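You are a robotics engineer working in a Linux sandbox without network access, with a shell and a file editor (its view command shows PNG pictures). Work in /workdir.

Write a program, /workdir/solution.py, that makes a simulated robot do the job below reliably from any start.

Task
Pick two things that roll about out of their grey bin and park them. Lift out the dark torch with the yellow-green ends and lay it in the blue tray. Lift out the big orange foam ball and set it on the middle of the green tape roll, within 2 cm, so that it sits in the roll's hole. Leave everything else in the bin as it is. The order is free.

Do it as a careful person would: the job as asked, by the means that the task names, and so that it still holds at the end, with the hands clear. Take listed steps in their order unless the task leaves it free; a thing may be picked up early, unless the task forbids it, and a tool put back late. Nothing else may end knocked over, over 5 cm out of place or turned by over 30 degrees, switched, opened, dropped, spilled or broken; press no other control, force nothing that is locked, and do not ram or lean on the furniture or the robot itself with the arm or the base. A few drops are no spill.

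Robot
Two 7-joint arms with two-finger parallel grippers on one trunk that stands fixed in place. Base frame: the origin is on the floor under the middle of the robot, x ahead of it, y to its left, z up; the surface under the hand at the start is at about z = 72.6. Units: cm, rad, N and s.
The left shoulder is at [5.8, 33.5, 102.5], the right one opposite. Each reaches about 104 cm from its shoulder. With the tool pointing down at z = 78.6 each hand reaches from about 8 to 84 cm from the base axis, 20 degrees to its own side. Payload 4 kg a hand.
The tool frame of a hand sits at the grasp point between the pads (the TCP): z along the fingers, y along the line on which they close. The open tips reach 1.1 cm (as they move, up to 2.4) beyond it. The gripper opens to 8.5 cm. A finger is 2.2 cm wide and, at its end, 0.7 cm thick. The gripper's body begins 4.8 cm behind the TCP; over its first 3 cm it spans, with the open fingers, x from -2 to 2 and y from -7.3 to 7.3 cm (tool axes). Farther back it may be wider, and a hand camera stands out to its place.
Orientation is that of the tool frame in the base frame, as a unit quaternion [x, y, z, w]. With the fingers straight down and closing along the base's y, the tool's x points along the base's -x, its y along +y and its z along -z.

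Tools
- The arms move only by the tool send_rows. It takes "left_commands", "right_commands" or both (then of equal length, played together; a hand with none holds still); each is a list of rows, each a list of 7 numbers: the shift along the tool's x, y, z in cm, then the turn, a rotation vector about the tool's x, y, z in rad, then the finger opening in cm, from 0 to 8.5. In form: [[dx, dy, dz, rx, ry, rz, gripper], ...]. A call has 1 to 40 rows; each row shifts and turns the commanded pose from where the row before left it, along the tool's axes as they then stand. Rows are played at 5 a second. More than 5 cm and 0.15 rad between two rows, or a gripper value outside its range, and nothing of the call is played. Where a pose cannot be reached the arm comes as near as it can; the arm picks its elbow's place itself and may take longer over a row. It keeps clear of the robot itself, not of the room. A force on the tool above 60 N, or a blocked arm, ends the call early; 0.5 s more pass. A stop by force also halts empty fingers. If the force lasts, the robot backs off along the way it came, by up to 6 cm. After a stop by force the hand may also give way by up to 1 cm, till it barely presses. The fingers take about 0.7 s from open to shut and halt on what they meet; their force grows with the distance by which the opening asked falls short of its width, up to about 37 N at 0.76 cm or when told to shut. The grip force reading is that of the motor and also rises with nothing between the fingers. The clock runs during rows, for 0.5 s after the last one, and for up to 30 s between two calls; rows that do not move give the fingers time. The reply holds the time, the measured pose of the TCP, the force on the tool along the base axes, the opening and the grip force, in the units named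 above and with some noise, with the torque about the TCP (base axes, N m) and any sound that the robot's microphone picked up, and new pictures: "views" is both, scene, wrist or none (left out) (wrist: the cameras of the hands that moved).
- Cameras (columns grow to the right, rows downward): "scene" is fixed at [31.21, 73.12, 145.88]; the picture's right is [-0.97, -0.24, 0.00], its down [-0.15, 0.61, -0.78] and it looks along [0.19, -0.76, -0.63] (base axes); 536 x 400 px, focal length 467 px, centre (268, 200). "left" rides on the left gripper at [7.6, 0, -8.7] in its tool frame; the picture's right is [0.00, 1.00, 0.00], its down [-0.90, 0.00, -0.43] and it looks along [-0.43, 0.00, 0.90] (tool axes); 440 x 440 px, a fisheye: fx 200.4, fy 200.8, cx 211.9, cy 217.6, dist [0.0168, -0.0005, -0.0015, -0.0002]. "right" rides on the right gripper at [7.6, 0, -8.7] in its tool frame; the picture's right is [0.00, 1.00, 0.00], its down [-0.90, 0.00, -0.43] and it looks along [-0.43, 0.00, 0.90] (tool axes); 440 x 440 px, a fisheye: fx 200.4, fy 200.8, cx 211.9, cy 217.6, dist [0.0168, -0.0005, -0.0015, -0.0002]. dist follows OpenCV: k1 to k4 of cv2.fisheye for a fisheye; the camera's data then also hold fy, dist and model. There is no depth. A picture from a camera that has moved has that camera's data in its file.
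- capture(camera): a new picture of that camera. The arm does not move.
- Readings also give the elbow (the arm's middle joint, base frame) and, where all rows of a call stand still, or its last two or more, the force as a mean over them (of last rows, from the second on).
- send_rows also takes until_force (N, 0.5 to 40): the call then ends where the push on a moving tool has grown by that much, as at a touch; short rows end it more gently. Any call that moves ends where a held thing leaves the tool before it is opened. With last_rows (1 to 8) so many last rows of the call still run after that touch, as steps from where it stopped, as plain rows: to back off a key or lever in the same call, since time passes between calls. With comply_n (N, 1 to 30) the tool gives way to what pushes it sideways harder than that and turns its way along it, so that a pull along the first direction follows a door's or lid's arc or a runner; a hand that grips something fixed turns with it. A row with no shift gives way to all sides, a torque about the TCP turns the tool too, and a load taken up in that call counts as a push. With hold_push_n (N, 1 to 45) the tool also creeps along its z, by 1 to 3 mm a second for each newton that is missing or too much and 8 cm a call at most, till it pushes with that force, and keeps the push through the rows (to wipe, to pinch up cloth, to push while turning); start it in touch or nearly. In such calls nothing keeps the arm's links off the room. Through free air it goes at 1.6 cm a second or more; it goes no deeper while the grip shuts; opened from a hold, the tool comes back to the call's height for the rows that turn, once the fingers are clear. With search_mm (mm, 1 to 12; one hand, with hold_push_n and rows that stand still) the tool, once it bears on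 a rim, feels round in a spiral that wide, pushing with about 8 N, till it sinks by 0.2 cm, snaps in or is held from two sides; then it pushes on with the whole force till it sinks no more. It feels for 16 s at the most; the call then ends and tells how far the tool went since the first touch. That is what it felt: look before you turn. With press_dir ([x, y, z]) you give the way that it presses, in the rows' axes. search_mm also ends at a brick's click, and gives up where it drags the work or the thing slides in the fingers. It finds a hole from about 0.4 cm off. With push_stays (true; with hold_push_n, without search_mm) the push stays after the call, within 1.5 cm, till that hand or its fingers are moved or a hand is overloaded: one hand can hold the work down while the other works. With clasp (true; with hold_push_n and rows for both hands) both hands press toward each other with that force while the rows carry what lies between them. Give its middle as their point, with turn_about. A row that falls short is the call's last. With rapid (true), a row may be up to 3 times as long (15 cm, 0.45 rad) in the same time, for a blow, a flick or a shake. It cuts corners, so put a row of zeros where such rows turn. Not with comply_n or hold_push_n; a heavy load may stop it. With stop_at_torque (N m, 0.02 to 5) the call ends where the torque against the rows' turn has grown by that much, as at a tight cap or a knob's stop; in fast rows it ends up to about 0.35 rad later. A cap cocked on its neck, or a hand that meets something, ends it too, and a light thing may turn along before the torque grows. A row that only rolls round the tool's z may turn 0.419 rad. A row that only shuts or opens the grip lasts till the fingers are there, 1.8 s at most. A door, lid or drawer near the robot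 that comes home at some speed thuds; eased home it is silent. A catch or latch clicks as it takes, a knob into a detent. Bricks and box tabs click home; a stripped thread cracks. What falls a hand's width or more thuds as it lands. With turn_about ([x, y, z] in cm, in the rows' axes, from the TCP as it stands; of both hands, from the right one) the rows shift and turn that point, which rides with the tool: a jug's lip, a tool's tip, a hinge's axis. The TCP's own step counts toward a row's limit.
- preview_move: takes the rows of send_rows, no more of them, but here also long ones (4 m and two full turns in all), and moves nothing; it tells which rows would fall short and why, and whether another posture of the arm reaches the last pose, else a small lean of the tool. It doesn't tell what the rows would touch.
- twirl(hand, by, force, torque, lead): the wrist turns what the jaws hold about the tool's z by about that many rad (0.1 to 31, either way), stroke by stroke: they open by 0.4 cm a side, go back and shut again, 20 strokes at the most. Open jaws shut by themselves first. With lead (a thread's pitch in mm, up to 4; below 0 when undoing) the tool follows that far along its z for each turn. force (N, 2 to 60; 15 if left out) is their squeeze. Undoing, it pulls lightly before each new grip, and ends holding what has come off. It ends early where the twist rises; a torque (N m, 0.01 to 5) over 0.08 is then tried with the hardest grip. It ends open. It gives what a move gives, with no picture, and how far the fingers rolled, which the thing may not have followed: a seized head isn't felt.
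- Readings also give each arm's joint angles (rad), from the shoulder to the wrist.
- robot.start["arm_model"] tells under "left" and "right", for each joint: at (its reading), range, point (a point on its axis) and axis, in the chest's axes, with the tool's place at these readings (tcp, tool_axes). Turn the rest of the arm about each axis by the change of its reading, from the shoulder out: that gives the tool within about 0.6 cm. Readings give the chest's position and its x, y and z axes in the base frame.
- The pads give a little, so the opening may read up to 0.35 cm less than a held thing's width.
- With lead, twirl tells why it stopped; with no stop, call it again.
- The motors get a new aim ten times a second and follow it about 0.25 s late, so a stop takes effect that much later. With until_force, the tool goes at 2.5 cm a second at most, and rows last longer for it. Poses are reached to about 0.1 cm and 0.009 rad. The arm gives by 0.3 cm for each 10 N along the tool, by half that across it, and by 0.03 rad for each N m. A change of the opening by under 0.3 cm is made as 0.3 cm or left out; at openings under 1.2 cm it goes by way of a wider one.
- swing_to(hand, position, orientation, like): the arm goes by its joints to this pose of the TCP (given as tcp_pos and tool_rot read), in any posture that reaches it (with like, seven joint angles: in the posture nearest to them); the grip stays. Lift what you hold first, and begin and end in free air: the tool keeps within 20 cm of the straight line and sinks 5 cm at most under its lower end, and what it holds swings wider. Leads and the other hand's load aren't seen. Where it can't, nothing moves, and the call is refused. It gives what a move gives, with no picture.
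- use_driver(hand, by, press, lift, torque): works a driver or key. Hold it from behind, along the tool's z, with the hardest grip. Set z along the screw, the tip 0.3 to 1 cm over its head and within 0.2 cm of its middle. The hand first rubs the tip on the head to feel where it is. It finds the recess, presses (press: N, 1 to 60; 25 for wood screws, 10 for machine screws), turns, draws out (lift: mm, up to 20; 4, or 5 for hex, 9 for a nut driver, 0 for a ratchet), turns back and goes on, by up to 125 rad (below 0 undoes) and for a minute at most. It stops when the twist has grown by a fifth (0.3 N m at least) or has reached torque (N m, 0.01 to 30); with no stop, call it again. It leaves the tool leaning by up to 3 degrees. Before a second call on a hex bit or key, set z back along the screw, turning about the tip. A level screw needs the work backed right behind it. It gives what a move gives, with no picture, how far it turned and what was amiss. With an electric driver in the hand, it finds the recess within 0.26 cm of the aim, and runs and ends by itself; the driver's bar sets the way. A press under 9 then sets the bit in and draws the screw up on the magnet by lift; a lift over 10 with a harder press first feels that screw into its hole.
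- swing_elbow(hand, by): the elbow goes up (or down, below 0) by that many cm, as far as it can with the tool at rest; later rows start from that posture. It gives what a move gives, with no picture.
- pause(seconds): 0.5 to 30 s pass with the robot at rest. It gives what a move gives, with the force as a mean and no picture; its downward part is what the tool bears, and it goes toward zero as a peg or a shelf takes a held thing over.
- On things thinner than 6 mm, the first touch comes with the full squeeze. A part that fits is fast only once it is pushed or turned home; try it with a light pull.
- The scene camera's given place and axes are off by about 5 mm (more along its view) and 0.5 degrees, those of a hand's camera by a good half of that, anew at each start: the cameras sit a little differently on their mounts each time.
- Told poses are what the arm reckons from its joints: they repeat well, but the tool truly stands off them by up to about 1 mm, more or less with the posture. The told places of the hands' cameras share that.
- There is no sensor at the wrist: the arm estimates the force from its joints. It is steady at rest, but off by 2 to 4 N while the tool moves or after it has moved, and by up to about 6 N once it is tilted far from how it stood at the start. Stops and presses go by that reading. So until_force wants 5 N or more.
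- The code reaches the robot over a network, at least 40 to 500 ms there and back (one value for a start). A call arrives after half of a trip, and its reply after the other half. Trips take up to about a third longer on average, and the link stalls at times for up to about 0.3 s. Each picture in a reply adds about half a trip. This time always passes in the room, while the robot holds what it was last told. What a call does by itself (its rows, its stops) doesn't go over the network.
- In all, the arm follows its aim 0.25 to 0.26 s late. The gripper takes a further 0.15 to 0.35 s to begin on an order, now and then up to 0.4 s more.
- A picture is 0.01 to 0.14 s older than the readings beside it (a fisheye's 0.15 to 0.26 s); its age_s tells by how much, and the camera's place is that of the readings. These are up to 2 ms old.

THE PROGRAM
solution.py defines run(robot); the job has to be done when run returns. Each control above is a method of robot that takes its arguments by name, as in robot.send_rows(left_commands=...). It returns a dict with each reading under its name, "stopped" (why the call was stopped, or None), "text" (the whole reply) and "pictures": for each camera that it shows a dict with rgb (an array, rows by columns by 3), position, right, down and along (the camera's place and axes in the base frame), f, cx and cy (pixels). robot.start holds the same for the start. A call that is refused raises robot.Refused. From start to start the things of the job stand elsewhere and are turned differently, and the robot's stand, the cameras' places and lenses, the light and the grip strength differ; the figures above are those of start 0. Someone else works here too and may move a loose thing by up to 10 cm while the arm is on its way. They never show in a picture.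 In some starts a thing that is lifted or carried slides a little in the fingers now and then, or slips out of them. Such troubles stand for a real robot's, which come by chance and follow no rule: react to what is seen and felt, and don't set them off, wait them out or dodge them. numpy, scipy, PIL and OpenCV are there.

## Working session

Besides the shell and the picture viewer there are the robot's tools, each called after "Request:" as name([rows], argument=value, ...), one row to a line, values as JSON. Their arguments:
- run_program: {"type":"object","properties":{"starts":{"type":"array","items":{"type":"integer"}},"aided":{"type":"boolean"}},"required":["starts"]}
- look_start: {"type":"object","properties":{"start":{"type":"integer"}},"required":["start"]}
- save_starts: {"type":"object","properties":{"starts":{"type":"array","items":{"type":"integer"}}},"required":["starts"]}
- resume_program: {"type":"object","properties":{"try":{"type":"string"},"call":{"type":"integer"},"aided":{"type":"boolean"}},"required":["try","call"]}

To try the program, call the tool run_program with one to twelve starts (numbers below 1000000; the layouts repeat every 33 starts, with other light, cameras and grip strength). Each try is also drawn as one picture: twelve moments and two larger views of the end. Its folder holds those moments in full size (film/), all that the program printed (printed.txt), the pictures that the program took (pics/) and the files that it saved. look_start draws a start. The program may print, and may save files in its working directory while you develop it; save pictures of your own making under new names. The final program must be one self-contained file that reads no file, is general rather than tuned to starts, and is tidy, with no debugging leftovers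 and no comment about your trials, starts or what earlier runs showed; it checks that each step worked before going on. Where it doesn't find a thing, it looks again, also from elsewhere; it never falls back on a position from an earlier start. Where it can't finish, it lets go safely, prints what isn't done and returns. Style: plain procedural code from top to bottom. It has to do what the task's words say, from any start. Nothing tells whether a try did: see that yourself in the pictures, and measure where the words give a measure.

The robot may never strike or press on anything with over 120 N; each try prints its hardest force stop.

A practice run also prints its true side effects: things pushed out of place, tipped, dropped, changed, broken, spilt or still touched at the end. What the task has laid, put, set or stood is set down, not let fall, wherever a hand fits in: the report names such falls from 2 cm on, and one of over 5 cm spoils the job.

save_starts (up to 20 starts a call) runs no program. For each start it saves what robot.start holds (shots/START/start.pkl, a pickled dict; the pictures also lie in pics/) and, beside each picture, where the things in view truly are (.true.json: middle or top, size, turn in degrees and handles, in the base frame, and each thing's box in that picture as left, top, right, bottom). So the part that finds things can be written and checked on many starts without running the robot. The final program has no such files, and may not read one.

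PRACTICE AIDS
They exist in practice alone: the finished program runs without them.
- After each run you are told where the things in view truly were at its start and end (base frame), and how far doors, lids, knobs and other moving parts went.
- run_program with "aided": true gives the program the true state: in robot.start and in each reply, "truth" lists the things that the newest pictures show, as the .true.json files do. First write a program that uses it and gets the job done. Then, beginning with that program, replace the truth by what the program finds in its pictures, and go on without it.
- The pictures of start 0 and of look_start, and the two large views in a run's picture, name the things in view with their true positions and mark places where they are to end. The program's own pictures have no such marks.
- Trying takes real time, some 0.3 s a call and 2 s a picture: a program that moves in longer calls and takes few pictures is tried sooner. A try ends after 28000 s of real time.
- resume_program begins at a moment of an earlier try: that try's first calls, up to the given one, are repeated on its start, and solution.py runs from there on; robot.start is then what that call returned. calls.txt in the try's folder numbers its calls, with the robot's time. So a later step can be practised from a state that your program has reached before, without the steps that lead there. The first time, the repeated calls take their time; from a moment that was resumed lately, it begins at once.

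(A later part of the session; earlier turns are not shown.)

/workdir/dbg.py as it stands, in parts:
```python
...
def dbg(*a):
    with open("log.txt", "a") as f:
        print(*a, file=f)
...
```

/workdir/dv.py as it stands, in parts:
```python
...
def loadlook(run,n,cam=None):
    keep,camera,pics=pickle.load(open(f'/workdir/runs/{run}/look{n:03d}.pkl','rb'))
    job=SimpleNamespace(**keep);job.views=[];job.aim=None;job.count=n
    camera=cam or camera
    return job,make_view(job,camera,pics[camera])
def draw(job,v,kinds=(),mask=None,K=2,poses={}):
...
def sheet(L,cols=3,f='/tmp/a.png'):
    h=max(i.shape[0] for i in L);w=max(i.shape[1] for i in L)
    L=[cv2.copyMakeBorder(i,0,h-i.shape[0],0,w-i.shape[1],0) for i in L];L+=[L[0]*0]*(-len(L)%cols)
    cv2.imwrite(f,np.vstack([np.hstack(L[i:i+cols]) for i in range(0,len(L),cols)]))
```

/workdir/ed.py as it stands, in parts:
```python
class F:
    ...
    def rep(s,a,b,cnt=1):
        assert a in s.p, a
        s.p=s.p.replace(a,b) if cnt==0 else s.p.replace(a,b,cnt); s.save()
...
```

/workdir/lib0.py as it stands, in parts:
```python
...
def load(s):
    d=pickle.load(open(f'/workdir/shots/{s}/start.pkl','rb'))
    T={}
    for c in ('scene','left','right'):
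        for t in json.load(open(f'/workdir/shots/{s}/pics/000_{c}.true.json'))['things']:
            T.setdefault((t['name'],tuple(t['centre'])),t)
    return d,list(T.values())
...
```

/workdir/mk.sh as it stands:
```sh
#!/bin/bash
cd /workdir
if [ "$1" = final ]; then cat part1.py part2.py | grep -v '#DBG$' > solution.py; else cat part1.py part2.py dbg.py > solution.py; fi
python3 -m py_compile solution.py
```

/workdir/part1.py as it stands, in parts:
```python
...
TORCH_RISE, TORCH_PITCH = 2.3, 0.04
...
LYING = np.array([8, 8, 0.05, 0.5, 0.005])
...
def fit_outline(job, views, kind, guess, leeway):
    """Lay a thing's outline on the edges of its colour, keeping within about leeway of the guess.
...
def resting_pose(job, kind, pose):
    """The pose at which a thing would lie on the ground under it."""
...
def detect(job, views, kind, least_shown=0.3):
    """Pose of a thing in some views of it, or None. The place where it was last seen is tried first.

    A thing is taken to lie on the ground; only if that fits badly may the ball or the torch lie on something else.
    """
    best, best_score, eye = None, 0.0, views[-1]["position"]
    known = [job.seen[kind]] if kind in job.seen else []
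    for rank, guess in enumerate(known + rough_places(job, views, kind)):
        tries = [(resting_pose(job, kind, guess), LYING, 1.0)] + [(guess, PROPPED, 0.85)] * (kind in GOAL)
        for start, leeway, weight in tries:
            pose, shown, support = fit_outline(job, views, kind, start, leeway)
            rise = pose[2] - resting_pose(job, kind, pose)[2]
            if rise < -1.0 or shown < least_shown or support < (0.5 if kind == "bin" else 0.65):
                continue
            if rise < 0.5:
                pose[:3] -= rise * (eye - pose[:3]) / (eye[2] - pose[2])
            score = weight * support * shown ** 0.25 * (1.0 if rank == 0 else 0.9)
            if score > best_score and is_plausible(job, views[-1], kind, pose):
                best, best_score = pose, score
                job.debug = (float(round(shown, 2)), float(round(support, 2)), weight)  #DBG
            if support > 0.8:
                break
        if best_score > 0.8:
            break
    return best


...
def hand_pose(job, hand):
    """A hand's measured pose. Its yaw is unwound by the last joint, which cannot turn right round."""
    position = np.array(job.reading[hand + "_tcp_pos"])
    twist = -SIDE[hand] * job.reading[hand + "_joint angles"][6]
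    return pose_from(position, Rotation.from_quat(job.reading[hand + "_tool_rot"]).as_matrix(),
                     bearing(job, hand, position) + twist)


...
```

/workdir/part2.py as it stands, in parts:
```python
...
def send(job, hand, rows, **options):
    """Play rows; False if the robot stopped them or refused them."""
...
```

```bash
cd /workdir && grep -n -B14 -A14 "attempt failed" runs/012_start76/log.txt | cut -c1-190 | head -60; echo ------; grep -n -B8 -A8 -m1 "attempt failed" runs/012_start66/log.txt | cut -c1-190
```

```text
101-   #28 right roll [34.63  4.96 73.9   0.    0.  ] (1.0, 1.0, 1.0) truth [34.4, 4.8, 72.9] 7.0
102-FAULT 10 moved after gate roll
103-   plan roll [29.08 13.03 77.16 -0.   -0.08  0.62] cost 0.24 opening 8.5 reach 50.7
104-t160 r [27.9  13.04 92.98  0.   -0.08  0.62] F [-0.1, 0.0, -1.2] w 4.39 14.7
105-   in hand [-0.   -0.01 -0.05  0.    0.  ] 0.75 1.0 pose [26.44 11.97 92.53  0.6  -0.34] truth [26.2, 11.8, 92.4] 153.0
106-   #29 right roll [34.6   4.94 73.9   0.    0.  ] (1.0, 0.98, 1.0) truth [34.4, 4.8, 72.9] 7.0
107-FAULT 10 moved after gate roll
108-   plan roll [29.06 13.02 77.2  -0.   -0.08  0.62] cost 0.12 opening 8.5 reach 50.7
109-t166 r [28.5  13.02 83.17  0.   -0.08  0.63] F [-0.1, 0.7, -1.7] w 4.39 14.9
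110-   in hand [0.01 0.01 0.08 0.   0.  ] 0.7 1.0 pose [27.06 11.95 82.8   0.61 -0.34] truth [26.8, 11.7, 82.6] 154.0
111-   #30 right roll [34.57  4.98 73.9   0.    0.  ] (1.0, 0.96, 1.0) truth [34.4, 4.8, 72.9] 7.0
112-   plan roll [35.96  6.09 77.21  0.08 -0.08  0.68] cost 0.28 opening 8.5 reach 46.1
113-t169 r [28.07 13.   89.45  0.   -0.08  0.63] F [-1.6, 0.6, -0.3] w 3.87 0.0 heard: thud stopped in row 4 (right hand): the held thing left the tool; the commanded pose is now the measure
114-   move right to [34.69  4.82 93.    0.08 -0.08  0.68] miss [-6.62  8.18 -3.55 -0.08 -0.   -0.05]
115:attempt failed
116-t171 r [27.77 12.99 93.04  0.   -0.08  0.63] F [-0.5, -0.8, -0.6] w 3.87 0.0
117-t176 r [ 38.03 -55.02 101.95  -0.     0.    -0.3 ] F [-1.1, 0.4, 1.0] w 3.87 0.1
118-t180 l [ 29.95  11.86 102.91  -0.    -0.    -0.36] F [1.5, -0.4, 1.8] w 6.04 0.0
119-   #31 left ball [19.17  6.58 75.3   0.    0.  ] (1.0, 1.0, 1.0) truth [19.3, 6.2, 75.3] 113.0
120-   bin [70.85  1.26 84.5  -0.    0.  ] (0.42, 0.99, 1.0)
121-   plan ball [19.17  6.56 75.5   0.08 -0.   -1.11] cost 0.05 opening 8.5 reach 32.0
122-   preview left hand would fall short: row 10 (row 10: the arm would meet the robot's body; short by 0.9 cm and 0.0 rad; no clear posture reaches the last pose from here; it does with th
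123-   plan ball [19.17  6.56 75.5   0.08 -0.   -1.36] cost 0.06 opening 8.5 reach 32.0
124-   preview left hand would fall short: row 11 (row 11: the arm would meet the robot's body; short by 0.9 cm and 0.0 rad; no clear posture reaches the last pose from here; it does with th
125-   plan ball [19.17  6.56 75.5   0.08 -0.   -1.61] cost 0.09 opening 8.5 reach 32.0
126-   preview left hand would fall short: row 12 (row 12: the arm would meet the robot's body; short by 0.9 cm and 0.0 rad; no clear posture reaches the last pose from here; it does with th
127-   plan ball [19.17  6.56 75.5   0.08 -0.   -1.86] cost 0.13 opening 8.5 reach 32.0
128-   preview left hand would fall short: row 13 (row 13: the arm would meet the robot's body; short by 0.7 cm and 0.0 rad; no clear posture reaches the last pose from here; it does with th
129-   plan ball [19.2   6.59 75.5  -0.08  0.16 -1.11] cost 0.15 opening 8.5 reach 30.2
------
17-t32 l [70.31 17.79 76.18 -0.   -0.04 -0.06] F [0.9, 0.9, -0.4] w 6.03 0.0
18-   #4 left torch [71.01 17.79 75.3  -0.07  0.04] (1.0, 1.0, 1.0) truth [70.7, 18.0, 75.3] -4.0
19-t35 l [70.3  17.73 76.25 -0.   -0.04 -0.06] F [-1.4, 1.7, 1.7] w 3.68 21.8
20-   in hand [ 0.   -0.25  0.08  0.01 -0.  ] 0.95 1.0 pose [71.01 17.44 75.38 -0.05  0.04] truth [70.6, 17.6, 75.3] -3.0
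21-t38 l [70.41 17.83 80.56  0.   -0.04 -0.06] F [0.0, 0.4, -2.4] w 3.68 21.8
22-   in hand [ 0.   -0.24 -0.05  0.01 -0.  ] 0.95 1.0 pose [71.13 17.55 79.64 -0.06  0.03] truth [70.8, 17.7, 79.6] -3.0
23-t40 l [69.8  17.89 91.58 -0.01 -0.05 -0.06] F [0.3, 1.6, -0.2] w 2.04 0.0 stopped in row 6 (left hand): the held thing left the tool; the commanded pose is now the measured one
24-   move left to [69.74 17.83 93.   -0.   -0.04 -0.06] miss [ 0.06  0.06 -1.42 -0.01 -0.01 -0.  ]
25:attempt failed
26-t42 l [69.74 17.97 93.   -0.01 -0.04 -0.06] F [1.2, 1.3, -1.3] w 2.04 0.0
27-t45 l [ 62.5   17.87 102.99   0.    -0.01  -0.13] F [0.6, 1.5, -0.3] w 2.04 0.0
28-   #7 left torch [63.93 12.75 75.3   0.08  0.04] (1.0, 1.0, 1.0) truth [63.5, 12.9, 75.3] 4.0
29-   bin [76.11  1.21 84.5   0.    0.  ] (0.61, 0.99, 1.0)
30-   plan torch [63.38 12.71 76.17 -0.    0.06  0.08] cost 0.39 opening 6.0 reach 62.7
31-t48 l [ 62.51  17.87 102.97   0.    -0.01  -0.13] F [0.6, 1.5, -0.3] w 6.03 0.1
32-t50 l [64.38 12.67 92.98 -0.    0.06  0.08] F [0.4, 1.5, -0.6] w 6.03 0.1
33-   #8 left torch [63.91 12.78 75.3   0.07  0.04] (1.0, 1.0, 1.0) truth [63.5, 12.9, 75.3] 4.0
```

```bash
cd /workdir && grep -n -A14 "FAULT" runs/012_start88/log.txt | cut -c1-190 | head -70
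```

```text
34:FAULT 22 moved late tray
35-t53 l [33.93 22.18 78.02  0.03 -0.04  0.62] F [0.0, 1.5, -0.1] w 3.7 39.8 stopped in row 23 (left hand): the force on the tool changed by as much as was asked; the commanded pose now lies
36-   move left to [33.95 22.33 74.9   0.03 -0.04  0.62] miss [-0.02 -0.15  3.12 -0.   -0.   -0.  ]
37-   touch at 2.316781335855211
38-   in hand [-0.16  0.26 -0.03 -0.01 -0.01] 0.92 1.0 pose [34.27 22.8  76.89  0.61  0.03] truth [34.1, 22.3, 77.0] 35.0
39-   #10 left tray [35.44 26.17 76.    0.78  0.  ] (0.41, 0.96, 1.0) truth [36.4, 26.8, 74.0] 135.0
40-t56 l [33.29 21.89 92.95  0.03 -0.04  0.62] F [-0.9, -0.1, -2.2] w 3.7 39.9
41-   plan tray [35.01 25.66 75.71  0.16  0.04  0.61] cost 0.30 opening 6.0 reach 32.7
42-t62 l [35.28 24.57 82.13  0.16  0.04  0.61] F [-1.1, -0.7, -1.4] w 3.7 39.6
43-   in hand [-0.12  0.2   0.06  0.    0.01] 1.0 0.95 pose [35.6  25.28 81.08  0.61  0.05] truth [35.4, 24.9, 81.1] 34.0
44-   #11 left tray [36.45 27.14 76.    0.79  0.  ] (0.7, 1.0, 1.0) truth [36.4, 26.8, 74.0] 135.0
45-t68 l [35.93 26.56 75.85  0.16  0.04  0.61] F [1.4, 0.2, 0.7] w 3.7 40.3 stopped in row 24 (left hand): the force on the tool changed by as much as was asked; the commanded pose now lies 
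46-   move left to [36.   26.62 74.89  0.16  0.04  0.61] miss [-0.07 -0.06  0.96 -0.   -0.    0.  ]
47-   touch at 0.1626276764600476
48-   in hand [-0.21  0.23  0.03 -0.01 -0.01] 0.97 0.97 pose [36.17 27.31 74.79  0.6   0.04] truth [36.1, 26.8, 74.8] 34.0
--
66:FAULT 22 moved late ball
67-t105 r [82.11 -8.88 76.52 -0.08 -0.64 -0.04] F [-0.1, -0.3, 0.9] w 8.51 0.1
68-   #17 right ball [ 89.04 -14.75  76.3    0.     0.  ] (1.0, 1.0, 1.0) truth [89.0, -14.8, 76.3] -91.0
69-attempt failed
70-t109 r [ 73.94 -14.78 102.97   0.09  -0.34   0.13] F [0.4, 0.6, 0.2] w 8.51 0.2
71-   #18 right ball [ 88.91 -14.85  76.3    0.     0.  ] (1.0, 1.0, 1.0) truth [89.0, -14.8, 76.3] -91.0
72-   bin [76.1  1.1 84.5 -0.   0. ] (0.62, 0.78, 1.0)
73-   plan ball [ 88.79 -14.84  76.46  -0.08  -0.64  -0.03] cost 0.69 opening 8.5 reach 67.5
74-t112 r [ 76.38 -13.28  92.98  -0.09  -0.64  -0.04] F [-0.3, 0.6, 0.2] w 8.51 0.1
75-   #19 right ball [ 89.01 -14.95  76.3    0.     0.  ] (1.0, 1.0, 1.0) truth [89.0, -14.8, 76.3] -91.0
76-   plan ball [ 88.89 -14.94  76.46  -0.08  -0.64  -0.04] cost 0.71 opening 8.5 reach 67.6
77-t120 r [ 85.64 -14.53  80.83  -0.08  -0.64  -0.04] F [-0.9, -0.6, 1.0] w 8.51 0.1
78-   #20 right ball [ 89.12 -14.86  76.3    0.     0.  ] (1.0, 1.0, 1.0) truth [89.0, -14.8, 76.3] -91.0
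79-t124 r [ 88.97 -14.82  76.41  -0.08  -0.64  -0.03] F [-0.4, -1.0, -0.3] w 8.51 0.1
80-   #21 right ball [ 89.24 -14.86  76.3    0.     0.  ] (1.0, 1.0, 1.0) truth [89.0, -14.8, 76.3] -91.0
--
95:FAULT 22 moved late roll
96-t152 r [ 39.48 -25.44  78.44   0.16  -0.16   0.52] F [0.7, 0.2, 0.8] w 4.52 23.7
97-t154 r [ 39.5  -25.32  77.62   0.16  -0.16   0.52] F [0.4, -0.3, -0.2] w 4.52 24.4
98-   move right to [ 39.65 -25.34  77.75   0.16  -0.16   0.52] miss [-0.15  0.02 -0.13  0.    0.    0.  ]
99-   touch at -0.27927007023978945
100-   in hand [ 0.02 -0.04 -0.    0.    0.  ] 0.7 0.93 pose [ 39.47 -25.31  76.47   0.56  -0.42] truth [39.5, -25.3, 77.0] -60.0
101-   #27 right roll [ 46.57 -32.11  73.9    0.     0.  ] (1.0, 0.95, 1.0) truth [46.5, -32.3, 72.9] 106.0
102-t157 r [ 37.02 -27.87  93.01   0.16  -0.16   0.52] F [0.6, 0.3, -1.1] w 4.52 23.7
103-   plan roll [ 46.46 -32.13  77.9    0.08  -0.32   0.27] cost 0.19 opening 8.5 reach 31.1
104-t159 r [ 41.43 -33.4   92.96   0.08  -0.33   0.27] F [-0.6, 0.3, 0.0] w 4.52 23.9
105-   in hand [-0.01 -0.06 -0.04  0.    0.  ] 0.7 0.93 pose [ 41.54 -33.44  91.78   0.27  -0.31] truth [41.5, -33.5, 92.3] -74.0
106-   #28 right roll [ 46.63 -32.29  73.9    0.     0.  ] (0.93, 1.0, 1.0) truth [46.5, -32.3, 72.9] 106.0
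107-   plan roll [ 46.54 -32.3   77.93   0.08  -0.32   0.27] cost 0.21 opening 8.5 reach 31.2
108-t165 r [ 44.6  -32.82  83.6    0.08  -0.32   0.27] F [0.0, -0.3, -0.3] w 4.52 23.8
109-   in hand [ 0.06 -0.    0.05  0.    0.  ] 0.7 0.89 pose [ 44.75 -32.81  82.47   0.27  -0.31] truth [44.6, -32.8, 83.0] -74.0
```

```bash
cd /workdir && sed -n 66,113p runs/012_start76/log.txt | cut -c1-190; sed -n 129,175p runs/012_start76/log.txt | cut -c1-190
```

```text
t102 l [30.06 36.99 93.97  0.    0.01  0.08] F [1.8, -1.4, 1.2] w 6.04 0.0
   #17 left torch [30.67 37.01 74.6   1.64  0.04] (1.0, 0.76, 1.0) truth [31.0, 36.5, 74.7] 94.0
   #17 left tray [31.06 37.04 76.    1.45  0.  ] (0.98, 1.0, 1.0) truth [31.1, 36.8, 74.0] -7.0
t105 l [ 37.95  55.03 102.02  -0.     0.     0.3 ] F [1.2, -0.8, -0.4] w 6.04 0.0
t110 r [ 74.   -15.21 102.99   0.08  -0.34   0.12] F [-0.8, -0.3, 0.1] w 8.52 0.1
   #18 right ball [ 83.8  -15.11  76.3    0.     0.  ] (1.0, 1.0, 1.0) truth [83.6, -15.1, 76.3] 132.0
   bin [70.93  1.05 84.5  -0.01  0.  ] (0.55, 0.98, 1.0)
   plan ball [ 83.72 -15.11  76.48  -0.    -0.4    0.23] cost 0.35 opening 8.5 reach 68.1
t113 r [ 76.73 -15.08  93.06   0.01  -0.4    0.23] F [1.3, 0.1, 0.1] w 8.52 0.1
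   #19 right ball [ 83.83 -15.05  76.3    0.     0.  ] (1.0, 1.0, 1.0) truth [83.6, -15.1, 76.3] 132.0
FAULT 10 moved after gate ball
   plan ball [76.78 -9.05 76.49 -0.   -0.24  0.33] cost 0.39 opening 8.5 reach 67.9
t117 r [72.76 -9.03 92.9   0.   -0.24  0.32] F [0.2, 0.1, -0.1] w 8.52 0.0
   #20 right ball [ 83.82 -15.07  76.3    0.     0.  ] (1.0, 1.0, 1.0) truth [83.6, -15.1, 76.3] 132.0
FAULT 10 moved after gate ball
   plan ball [76.77 -9.07 76.49 -0.   -0.24  0.33] cost 0.14 opening 8.5 reach 67.9
t124 r [75.48 -9.17 81.82 -0.   -0.24  0.33] F [-1.4, 0.8, 0.1] w 8.52 0.1
   #21 right ball [ 83.78 -15.05  76.3    0.     0.  ] (1.0, 1.0, 1.0) truth [83.6, -15.1, 76.3] 132.0
   plan ball [ 83.71 -15.05  76.48  -0.    -0.4    0.23] cost 0.59 opening 8.5 reach 68.1
t129 r [ 76.71 -15.02  93.08  -0.    -0.4    0.22] F [0.9, 0.5, 0.5] w 8.52 0.1
   #22 right ball [ 83.83 -15.08  76.3    0.     0.  ] (1.0, 1.0, 1.0) truth [83.6, -15.1, 76.3] 132.0
   plan ball [ 83.75 -15.08  76.48  -0.    -0.4    0.23] cost 0.34 opening 8.5 reach 68.1
t136 r [ 81.7  -15.14  81.57  -0.    -0.41   0.22] F [-0.5, 0.6, 1.1] w 8.52 0.0
   #23 right ball [ 83.88 -14.96  76.3    0.     0.  ] (1.0, 1.0, 1.0) truth [83.6, -15.1, 76.3] 132.0
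t140 r [ 83.79 -14.89  76.45   0.    -0.4    0.23] F [0.8, 0.9, 0.4] w 8.52 0.1
   #24 right ball [ 83.88 -15.04  76.3    0.     0.  ] (1.0, 1.0, 1.0) truth [83.6, -15.1, 76.3] 132.0
t144 r [ 83.79 -14.89  76.46   0.    -0.4    0.23] F [0.2, 1.0, 0.1] w 4.45 21.0
   in hand [ 0.12 -0.   -0.66  0.    0.  ] 0.7 0.86 pose [ 83.97 -14.89  75.62   0.21  -0.02] truth [83.7, -14.9, 75.8] 133.0
t147 r [ 83.81 -14.96  81.    -0.    -0.41   0.22] F [1.8, 0.1, -1.6] w 4.52 22.2
   in hand [-0.07 -0.02 -0.11  0.    0.  ] 0.7 0.86 pose [ 83.94 -15.01  80.06   0.2   -0.01] truth [83.7, -15.0, 80.4] 132.0
t150 r [ 76.79 -14.89  93.03  -0.    -0.4    0.23] F [-0.5, -1.2, -1.2] w 4.52 22.8
   in hand [-0.4  -0.11 -0.07  0.    0.  ] 0.68 0.96 pose [ 76.51 -15.06  92.02   0.21  -0.02] truth [76.4, -15.1, 92.3] 133.0
   plan roll [34.74  5.22 77.62 -0.   -0.08  0.68] cost 0.02 opening 8.5 reach 46.8
t156 r [33.47  5.14 93.02  0.   -0.08  0.68] F [0.5, 1.3, -0.2] w 4.39 15.0
   in hand [-0.93 -0.74  0.47  0.    0.  ] 0.7 1.0 pose [32.09  3.98 92.63  0.66 -0.34] truth [31.8, 3.8, 92.5] 157.0
   #28 right roll [34.63  4.96 73.9   0.    0.  ] (1.0, 1.0, 1.0) truth [34.4, 4.8, 72.9] 7.0
FAULT 10 moved after gate roll
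   plan roll [29.08 13.03 77.16 -0.   -0.08  0.62] cost 0.24 opening 8.5 reach 50.7
t160 r [27.9  13.04 92.98  0.   -0.08  0.62] F [-0.1, 0.0, -1.2] w 4.39 14.7
   in hand [-0.   -0.01 -0.05  0.    0.  ] 0.75 1.0 pose [26.44 11.97 92.53  0.6  -0.34] truth [26.2, 11.8, 92.4] 153.0
   #29 right roll [34.6   4.94 73.9   0.    0.  ] (1.0, 0.98, 1.0) truth [34.4, 4.8, 72.9] 7.0
FAULT 10 moved after gate roll
   plan roll [29.06 13.02 77.2  -0.   -0.08  0.62] cost 0.12 opening 8.5 reach 50.7
t166 r [28.5  13.02 83.17  0.   -0.08  0.63] F [-0.1, 0.7, -1.7] w 4.39 14.9
   in hand [0.01 0.01 0.08 0.   0.  ] 0.7 1.0 pose [27.06 11.95 82.8   0.61 -0.34] truth [26.8, 11.7, 82.6] 154.0
   #30 right roll [34.57  4.98 73.9   0.    0.  ] (1.0, 0.96, 1.0) truth [34.4, 4.8, 72.9] 7.0
   plan roll [35.96  6.09 77.21  0.08 -0.08  0.68] cost 0.28 opening 8.5 reach 46.1
t169 r [28.07 13.   89.45  0.   -0.08  0.63] F [-1.6, 0.6, -0.3] w 3.87 0.0 heard: thud stopped in row 4 (right hand): the held thing left the tool; the commanded pose is now the measured on
   plan ball [19.2   6.59 75.5  -0.08  0.16 -1.11] cost 0.15 opening 8.5 reach 30.2
t184 l [ 29.96  11.89 102.93  -0.    -0.    -0.36] F [1.6, -0.5, 1.9] w 8.52 0.0
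t188 l [22.05  8.03 93.01 -0.08  0.16 -1.11] F [1.0, 0.0, 1.9] w 8.52 0.1
   #32 left ball [19.25  6.36 75.3   0.    0.  ] (1.0, 1.0, 1.0) truth [19.3, 6.2, 75.3] 113.0
   plan ball [19.29  6.38 75.5  -0.08  0.16 -1.11] cost 0.14 opening 8.5 reach 30.4
t195 l [20.1   6.86 80.96 -0.08  0.16 -1.1 ] F [1.4, -0.7, 0.6] w 8.52 0.1
   #33 left ball [19.24  6.31 75.3   0.    0.  ] (1.0, 1.0, 1.0) truth [19.3, 6.2, 75.3] 113.0
t200 l [19.22  6.28 75.44 -0.08  0.16 -1.11] F [2.0, -0.5, 2.5] w 8.52 0.0
   #34 left ball [19.26  6.25 75.3   0.    0.  ] (1.0, 1.0, 1.0) truth [19.3, 6.2, 75.3] 113.0
t204 l [19.3   6.31 75.46 -0.08  0.16 -1.11] F [1.1, -1.2, 1.2] w 4.45 26.9
   in hand [-0.09  0.1  -0.63  0.    0.  ] 0.68 1.0 pose [19.2   6.36 74.67 -1.04  0.35] truth [19.3, 6.2, 74.8] 113.0
t206 l [19.93  6.65 79.93 -0.08  0.16 -1.11] F [1.2, -1.8, -0.8] w 4.56 21.7
   in hand [ 0.05  0.06 -0.03  0.    0.  ] 0.68 1.0 pose [19.81  6.73 79.12 -1.04  0.35] truth [19.9, 6.5, 79.3] 113.0
t209 l [22.13  7.78 93.02 -0.08  0.15 -1.11] F [1.2, -2.1, -1.2] w 4.56 22.0
   in hand [ 0.02  0.09 -0.04  0.    0.  ] 0.68 1.0 pose [21.97  7.91 92.18 -1.05  0.35] truth [22.1, 7.7, 92.4] 113.0
   plan roll [34.64  4.85 77.61 -0.   -0.08 -0.78] cost 0.01 opening 8.5 reach 38.9
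t213 l [33.35  4.9  92.98  0.   -0.08 -0.77] F [1.2, -1.6, 0.0] w 4.56 22.1
   in hand [ 0.03  0.16 -0.05  0.    0.  ] 0.7 1.0 pose [33.31  5.2  92.08 -0.8   0.41] truth [33.3, 5.0, 92.3] 127.0
   #38 left roll [34.41  5.07 73.9   0.    0.  ] (1.0, 1.0, 1.0) truth [34.4, 4.8, 72.9] 7.0
   plan roll [34.54  4.87 77.67 -0.   -0.08 -0.78] cost 0.01 opening 8.5 reach 38.8
t220 l [34.06  4.83 83.66 -0.   -0.08 -0.77] F [1.3, -0.5, 1.4] w 4.56 21.9
   in hand [ 0.05  0.15 -0.12  0.    0.  ] 0.7 1.0 pose [33.97  5.18 82.64 -0.8   0.41] truth [34.1, 4.9, 83.0] 127.0
   #39 left roll [34.34  5.09 73.9   0.    0.  ] (0.54, 1.0, 1.0) truth [34.4, 4.8, 72.9] 7.0
t226 l [34.52  4.8  77.56 -0.   -0.08 -0.78] F [2.7, 0.5, 1.7] w 4.56 21.4
   touch at -0.2290968358632881
   in hand [0.13 0.08 0.01 0.   0.  ] 0.7 1.0 pose [34.47  5.13 76.54 -0.81  0.41] truth [34.5, 4.9, 76.8] 126.0
   #40 left roll [34.25  5.06 73.9   0.    0.  ] (0.2, 0.82, 1.0) truth [34.4, 4.8, 72.9] 7.0
t229 l [34.53  4.78 77.57 -0.   -0.08 -0.78] F [2.9, 0.7, 2.3] w 8.52 0.0
t232 l [34.15  4.81 82.63 -0.   -0.08 -0.78] F [3.7, 0.3, -0.6] w 8.52 0.1
t234 l [33.31  4.77 92.97 -0.   -0.08 -0.78] F [1.6, 0.7, -0.2] w 8.52 0.1
t236 l [30.23 23.18 93.94  0.    0.   -0.19] F [1.5, -2.5, 1.1] w 8.52 0.1
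   #41 left ball [34.34  5.49 76.76  0.    0.  ] (1.0, 1.0, 1.0) truth [34.5, 4.9, 76.7] 130.0
t239 l [29.99 37.   94.07 -0.   -0.    0.08] F [2.5, -2.3, 0.4] w 8.52 0.0
   #42 left torch [30.63 37.03 74.6   1.63  0.04] (1.0, 0.7, 1.0) truth [31.0, 36.5, 74.7] 94.0
   #42 left tray [31.04 37.09 76.    1.45  0.  ] (1.0, 1.0, 1.0) truth [31.1, 36.8, 74.0] -7.0
t243 l [ 38.01  55.03 101.97  -0.     0.     0.3 ] F [1.1, -1.4, 1.6] w 8.52 0.1
```

```bash
cd /workdir && cat dv.py | head -30; cat > tcreep.py <<'EOF'
import sys, glob, pickle, numpy as np
from scipy.spatial.transform import Rotation
np.set_printoptions(precision=2, suppress=True, linewidth=220)
kind = sys.argv[1]
name = {"ball": "big foam ball", "torch": "torch"}[kind]
for pre in sys.argv[2:]:
  for run in sorted(glob.glob(f"runs/{pre}*")):
    out = []
    for f in sorted(glob.glob(run + "/look*.pkl")):
        keep, cam, pics = pickle.load(open(f, "rb"))
        L = keep.get("load")
        if L is None or L.kind != kind or name not in keep["truth"]: continue
        r = keep["reading"]; h = L.hand
        R = Rotation.from_quat(r[h + "_tool_rot"]).as_matrix()
        o = (np.array(keep["truth"][name]["centre"]) - r[h + "_tcp_pos"]) @ R
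        out.append("(%5.2f %4.2f w%.2f f%2.0f)" % (o[0], o[2], r[h + "_width"], r[h + "_finger_force"]))
    print(run[5:].ljust(12), *out[:7])
EOF
python3 tcreep.py ball 008 009 010 011 012
```

```text
import sys,pickle,importlib
import solution as S
from solution import *
def loadlook(run,n,cam=None):
    keep,camera,pics=pickle.load(open(f'/workdir/runs/{run}/look{n:03d}.pkl','rb'))
    job=SimpleNamespace(**keep);job.views=[];job.aim=None;job.count=n
    camera=cam or camera
    return job,make_view(job,camera,pics[camera])
def draw(job,v,kinds=(),mask=None,K=2,poses={}):
    im=v['rgb'][...,::-1].copy()
    im=cv2.resize(im,None,fx=K,fy=K,interpolation=cv2.INTER_CUBIC)
    def cont(m,col):
        cs,_=cv2.findContours(cv2.resize(m.astype(np.uint8),None,fx=K,fy=K,interpolation=cv2.INTER_NEAREST),cv2.RETR_LIST,cv2.CHAIN_APPROX_NONE);cv2.drawContours(im,cs,-1,col,1)
    cont(v['hidden'],(255,0,255))
    if mask: cont(v['masks'][mask],(255,255,0))
    for k in kinds:
        q=poses.get(k,load_pose(job) if job.load and job.load.kind==k else job.seen.get(k))
        if q is None: continue
        px,ok=in_sight(job,v,outline(k,q,v),k)
        for p,o in zip(px,ok): cv2.circle(im,tuple(((p+.5)*K).astype(int)),2,(0,255,0) if o else (0,0,255),-1)
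    return im
def sheet(L,cols=3,f='/tmp/a.png'):
    h=max(i.shape[0] for i in L);w=max(i.shape[1] for i in L)
    L=[cv2.copyMakeBorder(i,0,h-i.shape[0],0,w-i.shape[1],0) for i in L];L+=[L[0]*0]*(-len(L)%cols)
    cv2.imwrite(f,np.vstack([np.hstack(L[i:i+cols]) for i in range(0,len(L),cols)]))
008_start10  (-0.11 0.46 w4.72 f16) (-0.11 0.48 w4.68 f17) (-0.10 0.52 w4.68 f17) (-0.04 0.49 w4.68 f18) (-0.14 0.49 w4.68 f17) (-0.08 0.53 w4.68 f17)
008_start11  (-0.10 0.65 w4.67 f18) (-0.09 0.58 w4.65 f18) (-0.09 0.68 w4.65 f18) (-0.04 0.50 w4.65 f18) (-0.14 0.60 w4.65 f18) (-0.10 0.49 w4.65 f18) (-0.15 0.62 w4.65 f18)
008_start12  ( 0.04 0.57 w4.56 f21) ( 0.06 0.51 w4.56 f21) (-0.35 0.56 w4.56 f21) (-0.38 0.61 w4.56 f21) (-0.29 0.66 w4.56 f21) (-0.36 0.56 w4.56 f21)
008_start13  (-0.23 1.08 w4.64 f19) (-0.25 1.11 w4.56 f22) (-0.43 0.90 w4.56 f21) (-0.96 0.87 w4.56 f23) (-0.96 0.89 w4.56 f22) (-0.94 0.86 w4.56 f23)
008_start14  (-0.06 1.06 w4.68 f18) (-0.03 1.10 w4.64 f19) (-0.55 1.18 w4.64 f18) (-0.54 1.12 w4.64 f18) (-0.55 1.18 w4.64 f18) (-0.54 1.16 w4.64 f19)
008_start7   (-0.25 1.24 w4.80 f18) (-0.23 1.23 w4.76 f16) (-0.31 1.24 w4.76 f16) (-0.30 1.26 w4.76 f15) (-0.55 1.34 w4.76 f16) (-0.59 1.31 w4.76 f16)
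008_start8   (-0.23 0.49 w4.56 f21) (-0.25 0.51 w4.56 f22) (-0.18 0.59 w4.56 f21) (-0.59 0.51 w4.56 f22) (-1.18 0.57 w4.56 f22) (-1.17 0.52 w4.56 f21)
008_start9   (-0.26 1.11 w4.67 f18) (-0.20 1.03 w4.64 f19) (-0.19 1.11 w4.64 f19) (-0.54 1.22 w4.64 f19) (-1.27 1.32 w4.64 f18) (-1.27 1.36 w4.64 f20)
009_start12  ( 0.07 0.70 w4.56 f22) ( 0.05 0.67 w4.56 f22) ( 0.13 0.59 w4.56 f22) ( 0.01 0.74 w4.56 f22) ( 0.10 0.73 w4.56 f22) ( 0.02 0.78 w4.56 f22)
009_start15  (-0.17 0.65 w4.92 f14) (-0.15 0.72 w4.67 f17) (-0.20 0.79 w4.67 f18) (-0.19 0.72 w4.67 f17) (-0.22 0.69 w4.67 f17) (-0.18 0.72 w4.67 f17)
009_start16  (-0.27 0.55 w4.96 f16) (-0.27 0.57 w4.68 f17) (-0.18 0.51 w4.68 f18) (-0.22 0.55 w4.68 f17) (-0.21 0.55 w4.68 f16) (-0.17 0.53 w4.68 f17)
009_start17  (-0.04 0.65 w4.72 f20) (-0.07 0.58 w4.59 f15) (-0.06 0.59 w4.65 f19) (-0.02 0.66 w4.65 f18) (-0.07 0.56 w4.65 f18) (-0.01 0.62 w4.65 f19)
009_start18  (-0.13 0.55 w4.83 f14) (-0.07 0.56 w4.77 f15) (-0.05 0.64 w4.77 f15) (-0.11 0.63 w4.77 f15) (-0.21 0.57 w4.77 f15) (-0.10 0.62 w4.77 f15)
010_start18  (-0.10 0.58 w4.80 f16) (-0.10 0.63 w4.77 f14) (-0.11 0.59 w4.77 f14) (-0.18 0.56 w4.77 f15) (-0.11 0.53 w4.77 f14) (-0.17 0.54 w4.77 f14)
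010_start19  (-0.24 0.50 w4.64 f18) (-0.25 0.50 w4.64 f19) (-0.21 0.48 w4.64 f19) (-0.21 0.50 w4.64 f19) (-0.21 0.51 w4.64 f19) (-0.20 0.52 w4.64 f19)
010_start20  (-0.07 0.55 w4.91 f14) (-0.13 0.64 w4.68 f17) (-0.04 0.54 w4.68 f17) (-0.13 0.59 w4.68 f17) (-0.11 0.48 w4.68 f17) (-0.11 0.53 w4.68 f16)
010_start21  (-0.17 0.58 w4.75 f16) (-0.18 0.59 w4.64 f19) (-0.73 0.90 w4.64 f19) (-0.81 0.89 w4.64 f19) (-0.73 0.91 w4.64 f18) (-0.77 0.97 w4.64 f18)
010_start22  (-0.09 0.55 w4.75 f16) (-0.11 0.60 w4.79 f14) (-0.06 0.55 w4.79 f14) (-0.45 0.94 w4.79 f14) (-0.89 1.32 w4.83 f14) (-0.95 1.34 w4.83 f14)
011_start33  (-0.26 1.23 w4.75 f16) (-0.29 1.25 w4.60 f21) (-0.28 1.29 w4.60 f21) (-0.32 1.22 w4.60 f20) (-0.31 1.26 w4.60 f20) (-0.36 1.24 w4.60 f22)
011_start35  (-0.16 0.64 w4.59 f20) (-0.12 0.54 w4.59 f21) (-0.18 0.60 w4.59 f20) (-0.85 0.85 w4.59 f20) (-0.81 0.89 w4.59 f21) (-0.86 0.86 w4.59 f20)
011_start37  (-0.32 0.69 w4.93 f16) (-0.31 0.65 w4.59 f20) (-0.28 0.71 w4.59 f20) (-0.28 0.63 w4.59 f20) (-0.31 0.63 w4.59 f19) (-0.34 0.65 w4.59 f20)
011_start39  (-0.09 0.63 w4.73 f18) (-0.15 0.59 w4.73 f16) (-0.13 0.65 w4.73 f16) ( 0.01 0.89 w4.73 f17) ( 0.05 0.86 w4.73 f16) ( 0.05 0.82 w4.73 f16)
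011_start41  ( 0.05 0.63 w4.54 f21) (-0.01 0.67 w4.54 f21) (-0.01 0.70 w4.54 f21) (-0.60 0.92 w4.54 f21) (-0.60 0.94 w4.54 f21) (-0.68 0.93 w4.54 f21)
011_start42  (-0.24 0.85 w4.64 f18) (-0.22 0.84 w4.61 f20) (-0.26 0.84 w4.61 f20) (-0.25 0.89 w4.61 f20) (-0.27 0.85 w4.61 f20) (-0.28 0.91 w4.61 f20)
011_start43  (-0.14 0.57 w4.56 f22) (-0.15 0.65 w4.56 f22) (-0.20 0.57 w4.56 f22) (-0.82 0.88 w4.56 f22) (-0.73 0.82 w4.56 f21) (-0.78 0.87 w4.56 f22)
011_start45  (-0.17 0.54 w4.61 f22) (-0.19 0.58 w4.64 f18) (-0.14 0.62 w4.64 f18) (-0.20 0.54 w4.64 f17) (-0.46 0.74 w4.67 f18) (-0.38 0.77 w4.67 f18)
011_start47  ( 0.01 1.06 w4.84 f18) (-0.31 1.25 w4.68 f18) (-0.80 1.27 w4.68 f18) (-1.67 1.35 w4.60 f16) (-1.62 1.30 w4.60 f16) (-1.64 1.34 w4.60 f17)
011_start49  (-0.22 0.53 w4.84 f14) (-0.20 0.54 w4.80 f14) (-0.18 0.51 w4.80 f13) (-0.18 0.51 w4.80 f13) (-0.27 0.48 w4.80 f13) (-0.26 0.59 w4.80 f14)
011_start51  (-0.11 0.58 w4.54 f23) (-0.13 0.58 w4.54 f23) (-0.02 0.61 w4.54 f23) (-0.00 0.62 w4.54 f23) (-0.04 0.58 w4.54 f23) (-0.05 0.57 w4.54 f23)
011_start55  (-0.04 0.65 w4.49 f21) ( 0.01 0.62 w4.51 f24) (-0.40 0.49 w4.51 f23) (-0.43 0.48 w4.51 f23) (-0.47 0.46 w4.51 f24) (-0.39 0.50 w4.51 f24)
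012_start66  ( 0.06 1.19 w4.96 f16) (-0.10 1.05 w4.96 f17) (-0.04 0.59 w4.91 f15) (-0.09 0.72 w4.68 f18) ( 0.01 0.68 w4.68 f17) (-1.00 1.09 w4.68 f18) (-1.60 1.33 w4.63 f17)
012_start68  (-0.14 0.48 w4.67 f19) (-0.16 0.49 w4.67 f18) (-0.14 1.54 w4.67 f20) (-0.21 1.60 w4.67 f18) (-0.13 1.54 w4.67 f18) (-0.67 1.40 w4.67 f19) (-0.69 1.43 w4.67 f18)
012_start70  (-0.35 1.17 w4.64 f19) (-0.33 1.15 w4.64 f19) (-0.27 1.11 w4.64 f19) (-0.64 1.31 w4.64 f19) (-0.30 0.62 w4.64 f20) (-0.35 0.70 w4.64 f19) (-0.28 0.62 w4.64 f20)
012_start72  (-0.00 0.57 w4.73 f18) ( 0.04 0.55 w4.68 f17) (-0.07 0.91 w4.68 f18) (-0.14 1.35 w4.68 f17) (-0.11 1.29 w4.68 f17) (-0.10 1.30 w4.68 f17)
012_start74  (-0.22 0.56 w4.52 f18) (-0.20 0.58 w4.56 f20) (-0.25 0.59 w4.56 f21) (-0.76 0.91 w4.56 f21) (-0.78 0.93 w4.56 f21) (-0.72 0.87 w4.56 f20)
012_start75  (-0.02 1.07 w4.61 f20) ( 0.00 1.02 w4.61 f20) (-0.57 0.96 w4.61 f20) (-0.78 1.31 w4.61 f20) (-0.87 1.36 w4.61 f21) (-0.79 1.28 w4.61 f20) (-0.87 1.31 w4.61 f20)
012_start76  (-0.33 0.57 w4.45 f21) (-0.34 0.51 w4.52 f22) (-0.67 0.52 w4.52 f23) (-2.17 0.39 w4.39 f15) (-2.14 0.44 w4.39 f15) (-2.18 0.43 w4.39 f15) ( 0.10 0.66 w4.45 f27)
012_start78  ( 0.10 0.66 w4.62 f21) ( 0.11 0.75 w4.59 f19) ( 0.07 0.76 w4.59 f19) ( 0.10 0.73 w4.59 f20) ( 0.13 0.70 w4.59 f20) ( 0.04 0.75 w4.59 f20)
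012_start80  (-0.00 1.16 w4.64 f21) (-0.09 1.11 w4.60 f20) ( 0.00 1.16 w4.60 f20) (-0.02 1.18 w4.60 f20) (-0.04 1.18 w4.60 f20) (-0.01 1.11 w4.60 f20)
012_start82  (-0.10 0.60 w4.64 f19) (-0.11 0.63 w4.64 f19) (-0.08 0.62 w4.64 f19) (-0.13 0.64 w4.60 f20) (-0.13 0.62 w4.60 f21) (-0.11 0.69 w4.60 f20) (-0.30 0.37 w4.60 f21)
012_start84  (-0.20 0.48 w4.64 f18) (-0.20 0.59 w4.64 f18) (-0.25 0.52 w4.64 f19) (-0.24 0.57 w4.64 f18) (-0.18 0.52 w4.64 f18) (-0.25 0.49 w4.64 f18)
012_start88  (-0.10 0.64 w4.49 f24) (-0.12 0.57 w4.52 f24) (-0.15 0.58 w4.52 f24) (-0.16 0.67 w4.52 f24) (-0.18 0.64 w4.52 f24) (-0.12 0.61 w4.52 f24) (-0.18 0.64 w4.52 f24)
```

```bash
cd /workdir && cat > faults2.py <<'EOF'


# ---- practice-only fault injection: open the fingers once on the way up with the torch
FAULT = SimpleNamespace(fired=False, rng=None)
_run, _move, _do_step = run, move, do_step
def run(robot):
    FAULT.rng = np.random.default_rng(int(robot.start["pictures"]["scene"]["rgb"].sum()))
    _run(robot)
def do_step(job, kind):
    return kind == "torch" and _do_step(job, kind)
def move(job, hand, poses, *a, **k):
    if job.load and job.load.hand == hand and not FAULT.fired and poses[-1][2] > 90:
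        FAULT.fired = True
        here = hand_pose(job, hand)
        share = FAULT.rng.uniform(0.45, 1.0)
        _move(job, hand, [here + share * (poses[-1] - here)], *a, **k)
        dbg("FAULT drop from", hand_pose(job, hand)[2] - job.load.taken_at[2])
        keep = job.opening[hand]
        send(job, hand, [[0.0] * 6 + [float(FAULT.rng.uniform(4.2, 6.0))]] * 3 + [[0.0] * 6 + [keep]] * 3)
        return False
    return _move(job, hand, poses, *a, **k)
EOF
python3 - <<'EOF'
from ed import F
f=F('part1.py')
f.rep('''            rise = pose[2] - resting_pose(job, kind, pose)[2]
            if rise < -1.0 or shown < least_shown or support < (0.5 if kind == "bin" else 0.65):
                continue
''','''            rise = pose[2] - resting_pose(job, kind, pose)[2]
            if kind == "torch":
                rise -= 6.0 * abs(np.sin(pose[4] - TORCH_PITCH))
                if shown < 0.6 and not (known and np.linalg.norm(pose[:3] - known[0][:3]) < 3.0):
                    continue
            if rise < -1.0 or shown < least_shown or support < (0.5 if kind == "bin" else 0.65):
                continue
''')
EOF
cat ed.py; grep -n "6.0 \* abs" part1.py; ./mk.sh && python3 treg.py 010 011 2>&1 | tail -30
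```

```text
class F:
    def __init__(s,n): s.n=n; s.p=open(n).read()
    def rep(s,a,b,cnt=1):
        assert a in s.p, a
        s.p=s.p.replace(a,b) if cnt==0 else s.p.replace(a,b,cnt); s.save()
    def between(s,a,b,new):
        i=s.p.index(a); j=s.p.index(b,i) if b else len(s.p)
        s.p=s.p[:i]+new+s.p[j:]; s.save()
    def save(s): open(s.n,'w').write(s.p)
424:                rise -= 6.0 * abs(np.sin(pose[4] - TORCH_PITCH))
010_start20 11 torch [-0.01 -0.61 -0.1 ] (1.0, 0.73, 1.0)
010_start20 23 torch [ 0.03 -0.63 -0.1 ] (1.0, 0.7, 1.0)
010_start22 8 torch [ 0.17  0.   -0.33] (1.0, 1.0, 0.85)
010_start22 9 torch [ 0.13 -0.04 -0.24] (1.0, 1.0, 0.85)
010_start22 10 torch [ 0.1  -0.1  -0.29] (1.0, 0.86, 0.85)
010_start22 13 torch [ 0.14 -0.03 -0.04] (1.0, 1.0, 0.85)
010_start22 14 torch [ 0.02 -0.04 -0.35] (1.0, 1.0, 0.85)
010_start22 15 torch [ 0.03 -0.08 -0.51] (1.0, 0.86, 0.85)
torch 108 err mean 0.35 max 0.63 support pct [0.7  0.79 0.95 1.  ]
tray 85 err mean 0.27 max 0.57 support pct [0.89 0.93 1.   1.  ]
ball 85 err mean 0.21 max 0.43 support pct [1. 1. 1. 1.]
roll 35 err mean 0.19 max 0.41 support pct [0.86 0.87 0.96 1.  ]
roll none 16 [('010_start18', 21), ('010_start19', 21), ('010_start20', 21), ('010_start21', 21), ('010_start22', 32), ('011_start33', 21), ('011_start35', 21), ('011_start39', 21), ('011_start41', 21), ('011_start42', 21), ('011_start43', 21), ('011_start45', 21), ('011_start47', 21), ('011_start49', 21), ('011_start51', 21), ('011_start55', 21)]
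torch none 2 [('011_start41', 11), ('011_start41', 23)]
```

```bash
cd /workdir && grep -n "#11 \|#12 \|#23 \|#24 " runs/011_start41/log.txt | cut -c1-170; cat treg.py; python3 - <<'EOF'
from dv import *
job,v=loadlook('011_start41',11)
p=detect(job,[v],'torch');print(p,job.seen['torch'])
print(fit_outline(job,[v],'torch',resting_pose(job,'torch',job.seen['torch']),LYING))
job2,v2=loadlook('010_start20',11)
p2=detect(job2,[v2],'torch')
sheet([draw(job,v,['torch'],'torch',2),draw(job2,v2,['torch'],'torch',2,{'torch':p2})],2)
EOF
```

```text
42:   #11 left torch [30.32  6.87 74.6  -1.62 -0.05] (1.0, 0.81, 0.85) truth [30.3, 7.5, 74.7] -92.0
43:   #11 left tray [30.87  6.29 76.    1.2   0.  ] (0.96, 1.0, 1.0) truth [30.6, 6.8, 74.0] -21.0
46:   #12 right ball [ 75.8  -16.49  76.3    0.     0.  ] (1.0, 1.0, 1.0) truth [75.9, -16.4, 76.3] 108.0
81:   #23 left torch [30.4   6.87 74.6  -1.64 -0.04] (1.0, 0.78, 0.85) truth [30.3, 7.5, 74.7] -92.0
82:   #23 left tray [30.88  6.31 76.    1.2   0.  ] (0.93, 1.0, 1.0) truth [30.6, 6.8, 74.0] -21.0
# replay all logged single-view detections against the truth
import glob,re,sys
from dv import *
NM={"ball": "big foam ball", "torch": "torch", "roll": "insulating tape", "tray": "sorting tray"}
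R={}
for f in sorted(sum([glob.glob('runs/%s_*/log.txt'%g) for g in sys.argv[1:]],[])):
    run=f.split('/')[1]
    for n,cam,kind in re.findall(r'#(\d+) (left|right) (\w+)',open(f).read()):
        n=int(n)
        if n==0: continue
        j,v=loadlook(run,n)
        if NM[kind] not in j.truth: continue
        t=j.truth[NM[kind]]
        if j.load: v=hiding(v,j.load.kind,load_pose(j))
        elif kind in('tray','roll'):
            k={'tray':'torch','roll':'ball'}[kind];q=detect(j,[v],k)
            if q is not None: v=hiding(v,k,q)
        q=detect(j,[v],kind,0.2)
        if q is None: R.setdefault(kind+' none',[]).append((run,n));continue
        e=np.linalg.norm(q[:2]-t['centre'][:2]);R.setdefault(kind,[]).append((e,*j.debug))
        if e>0.8 or j.debug[1]<0.75 or j.debug[2]<1: print(run,n,kind,q[:3]-t['centre'],j.debug)
for k,x in R.items():
    if 'none' in k: print(k,len(x),x[:30])
    else: x=np.array(x);print(k,len(x),'err mean %.2f max %.2f'%(x[:,0].mean(),x[:,0].max()),'support pct',np.percentile(x[:,2],[0,5,25,50]))
None [30.5   6.73 75.29 -1.59 -0.12]
(array([30.29,  6.81, 74.59, -1.6 ,  0.04]), np.float64(1.0), np.float64(0.6216216216216216))
```

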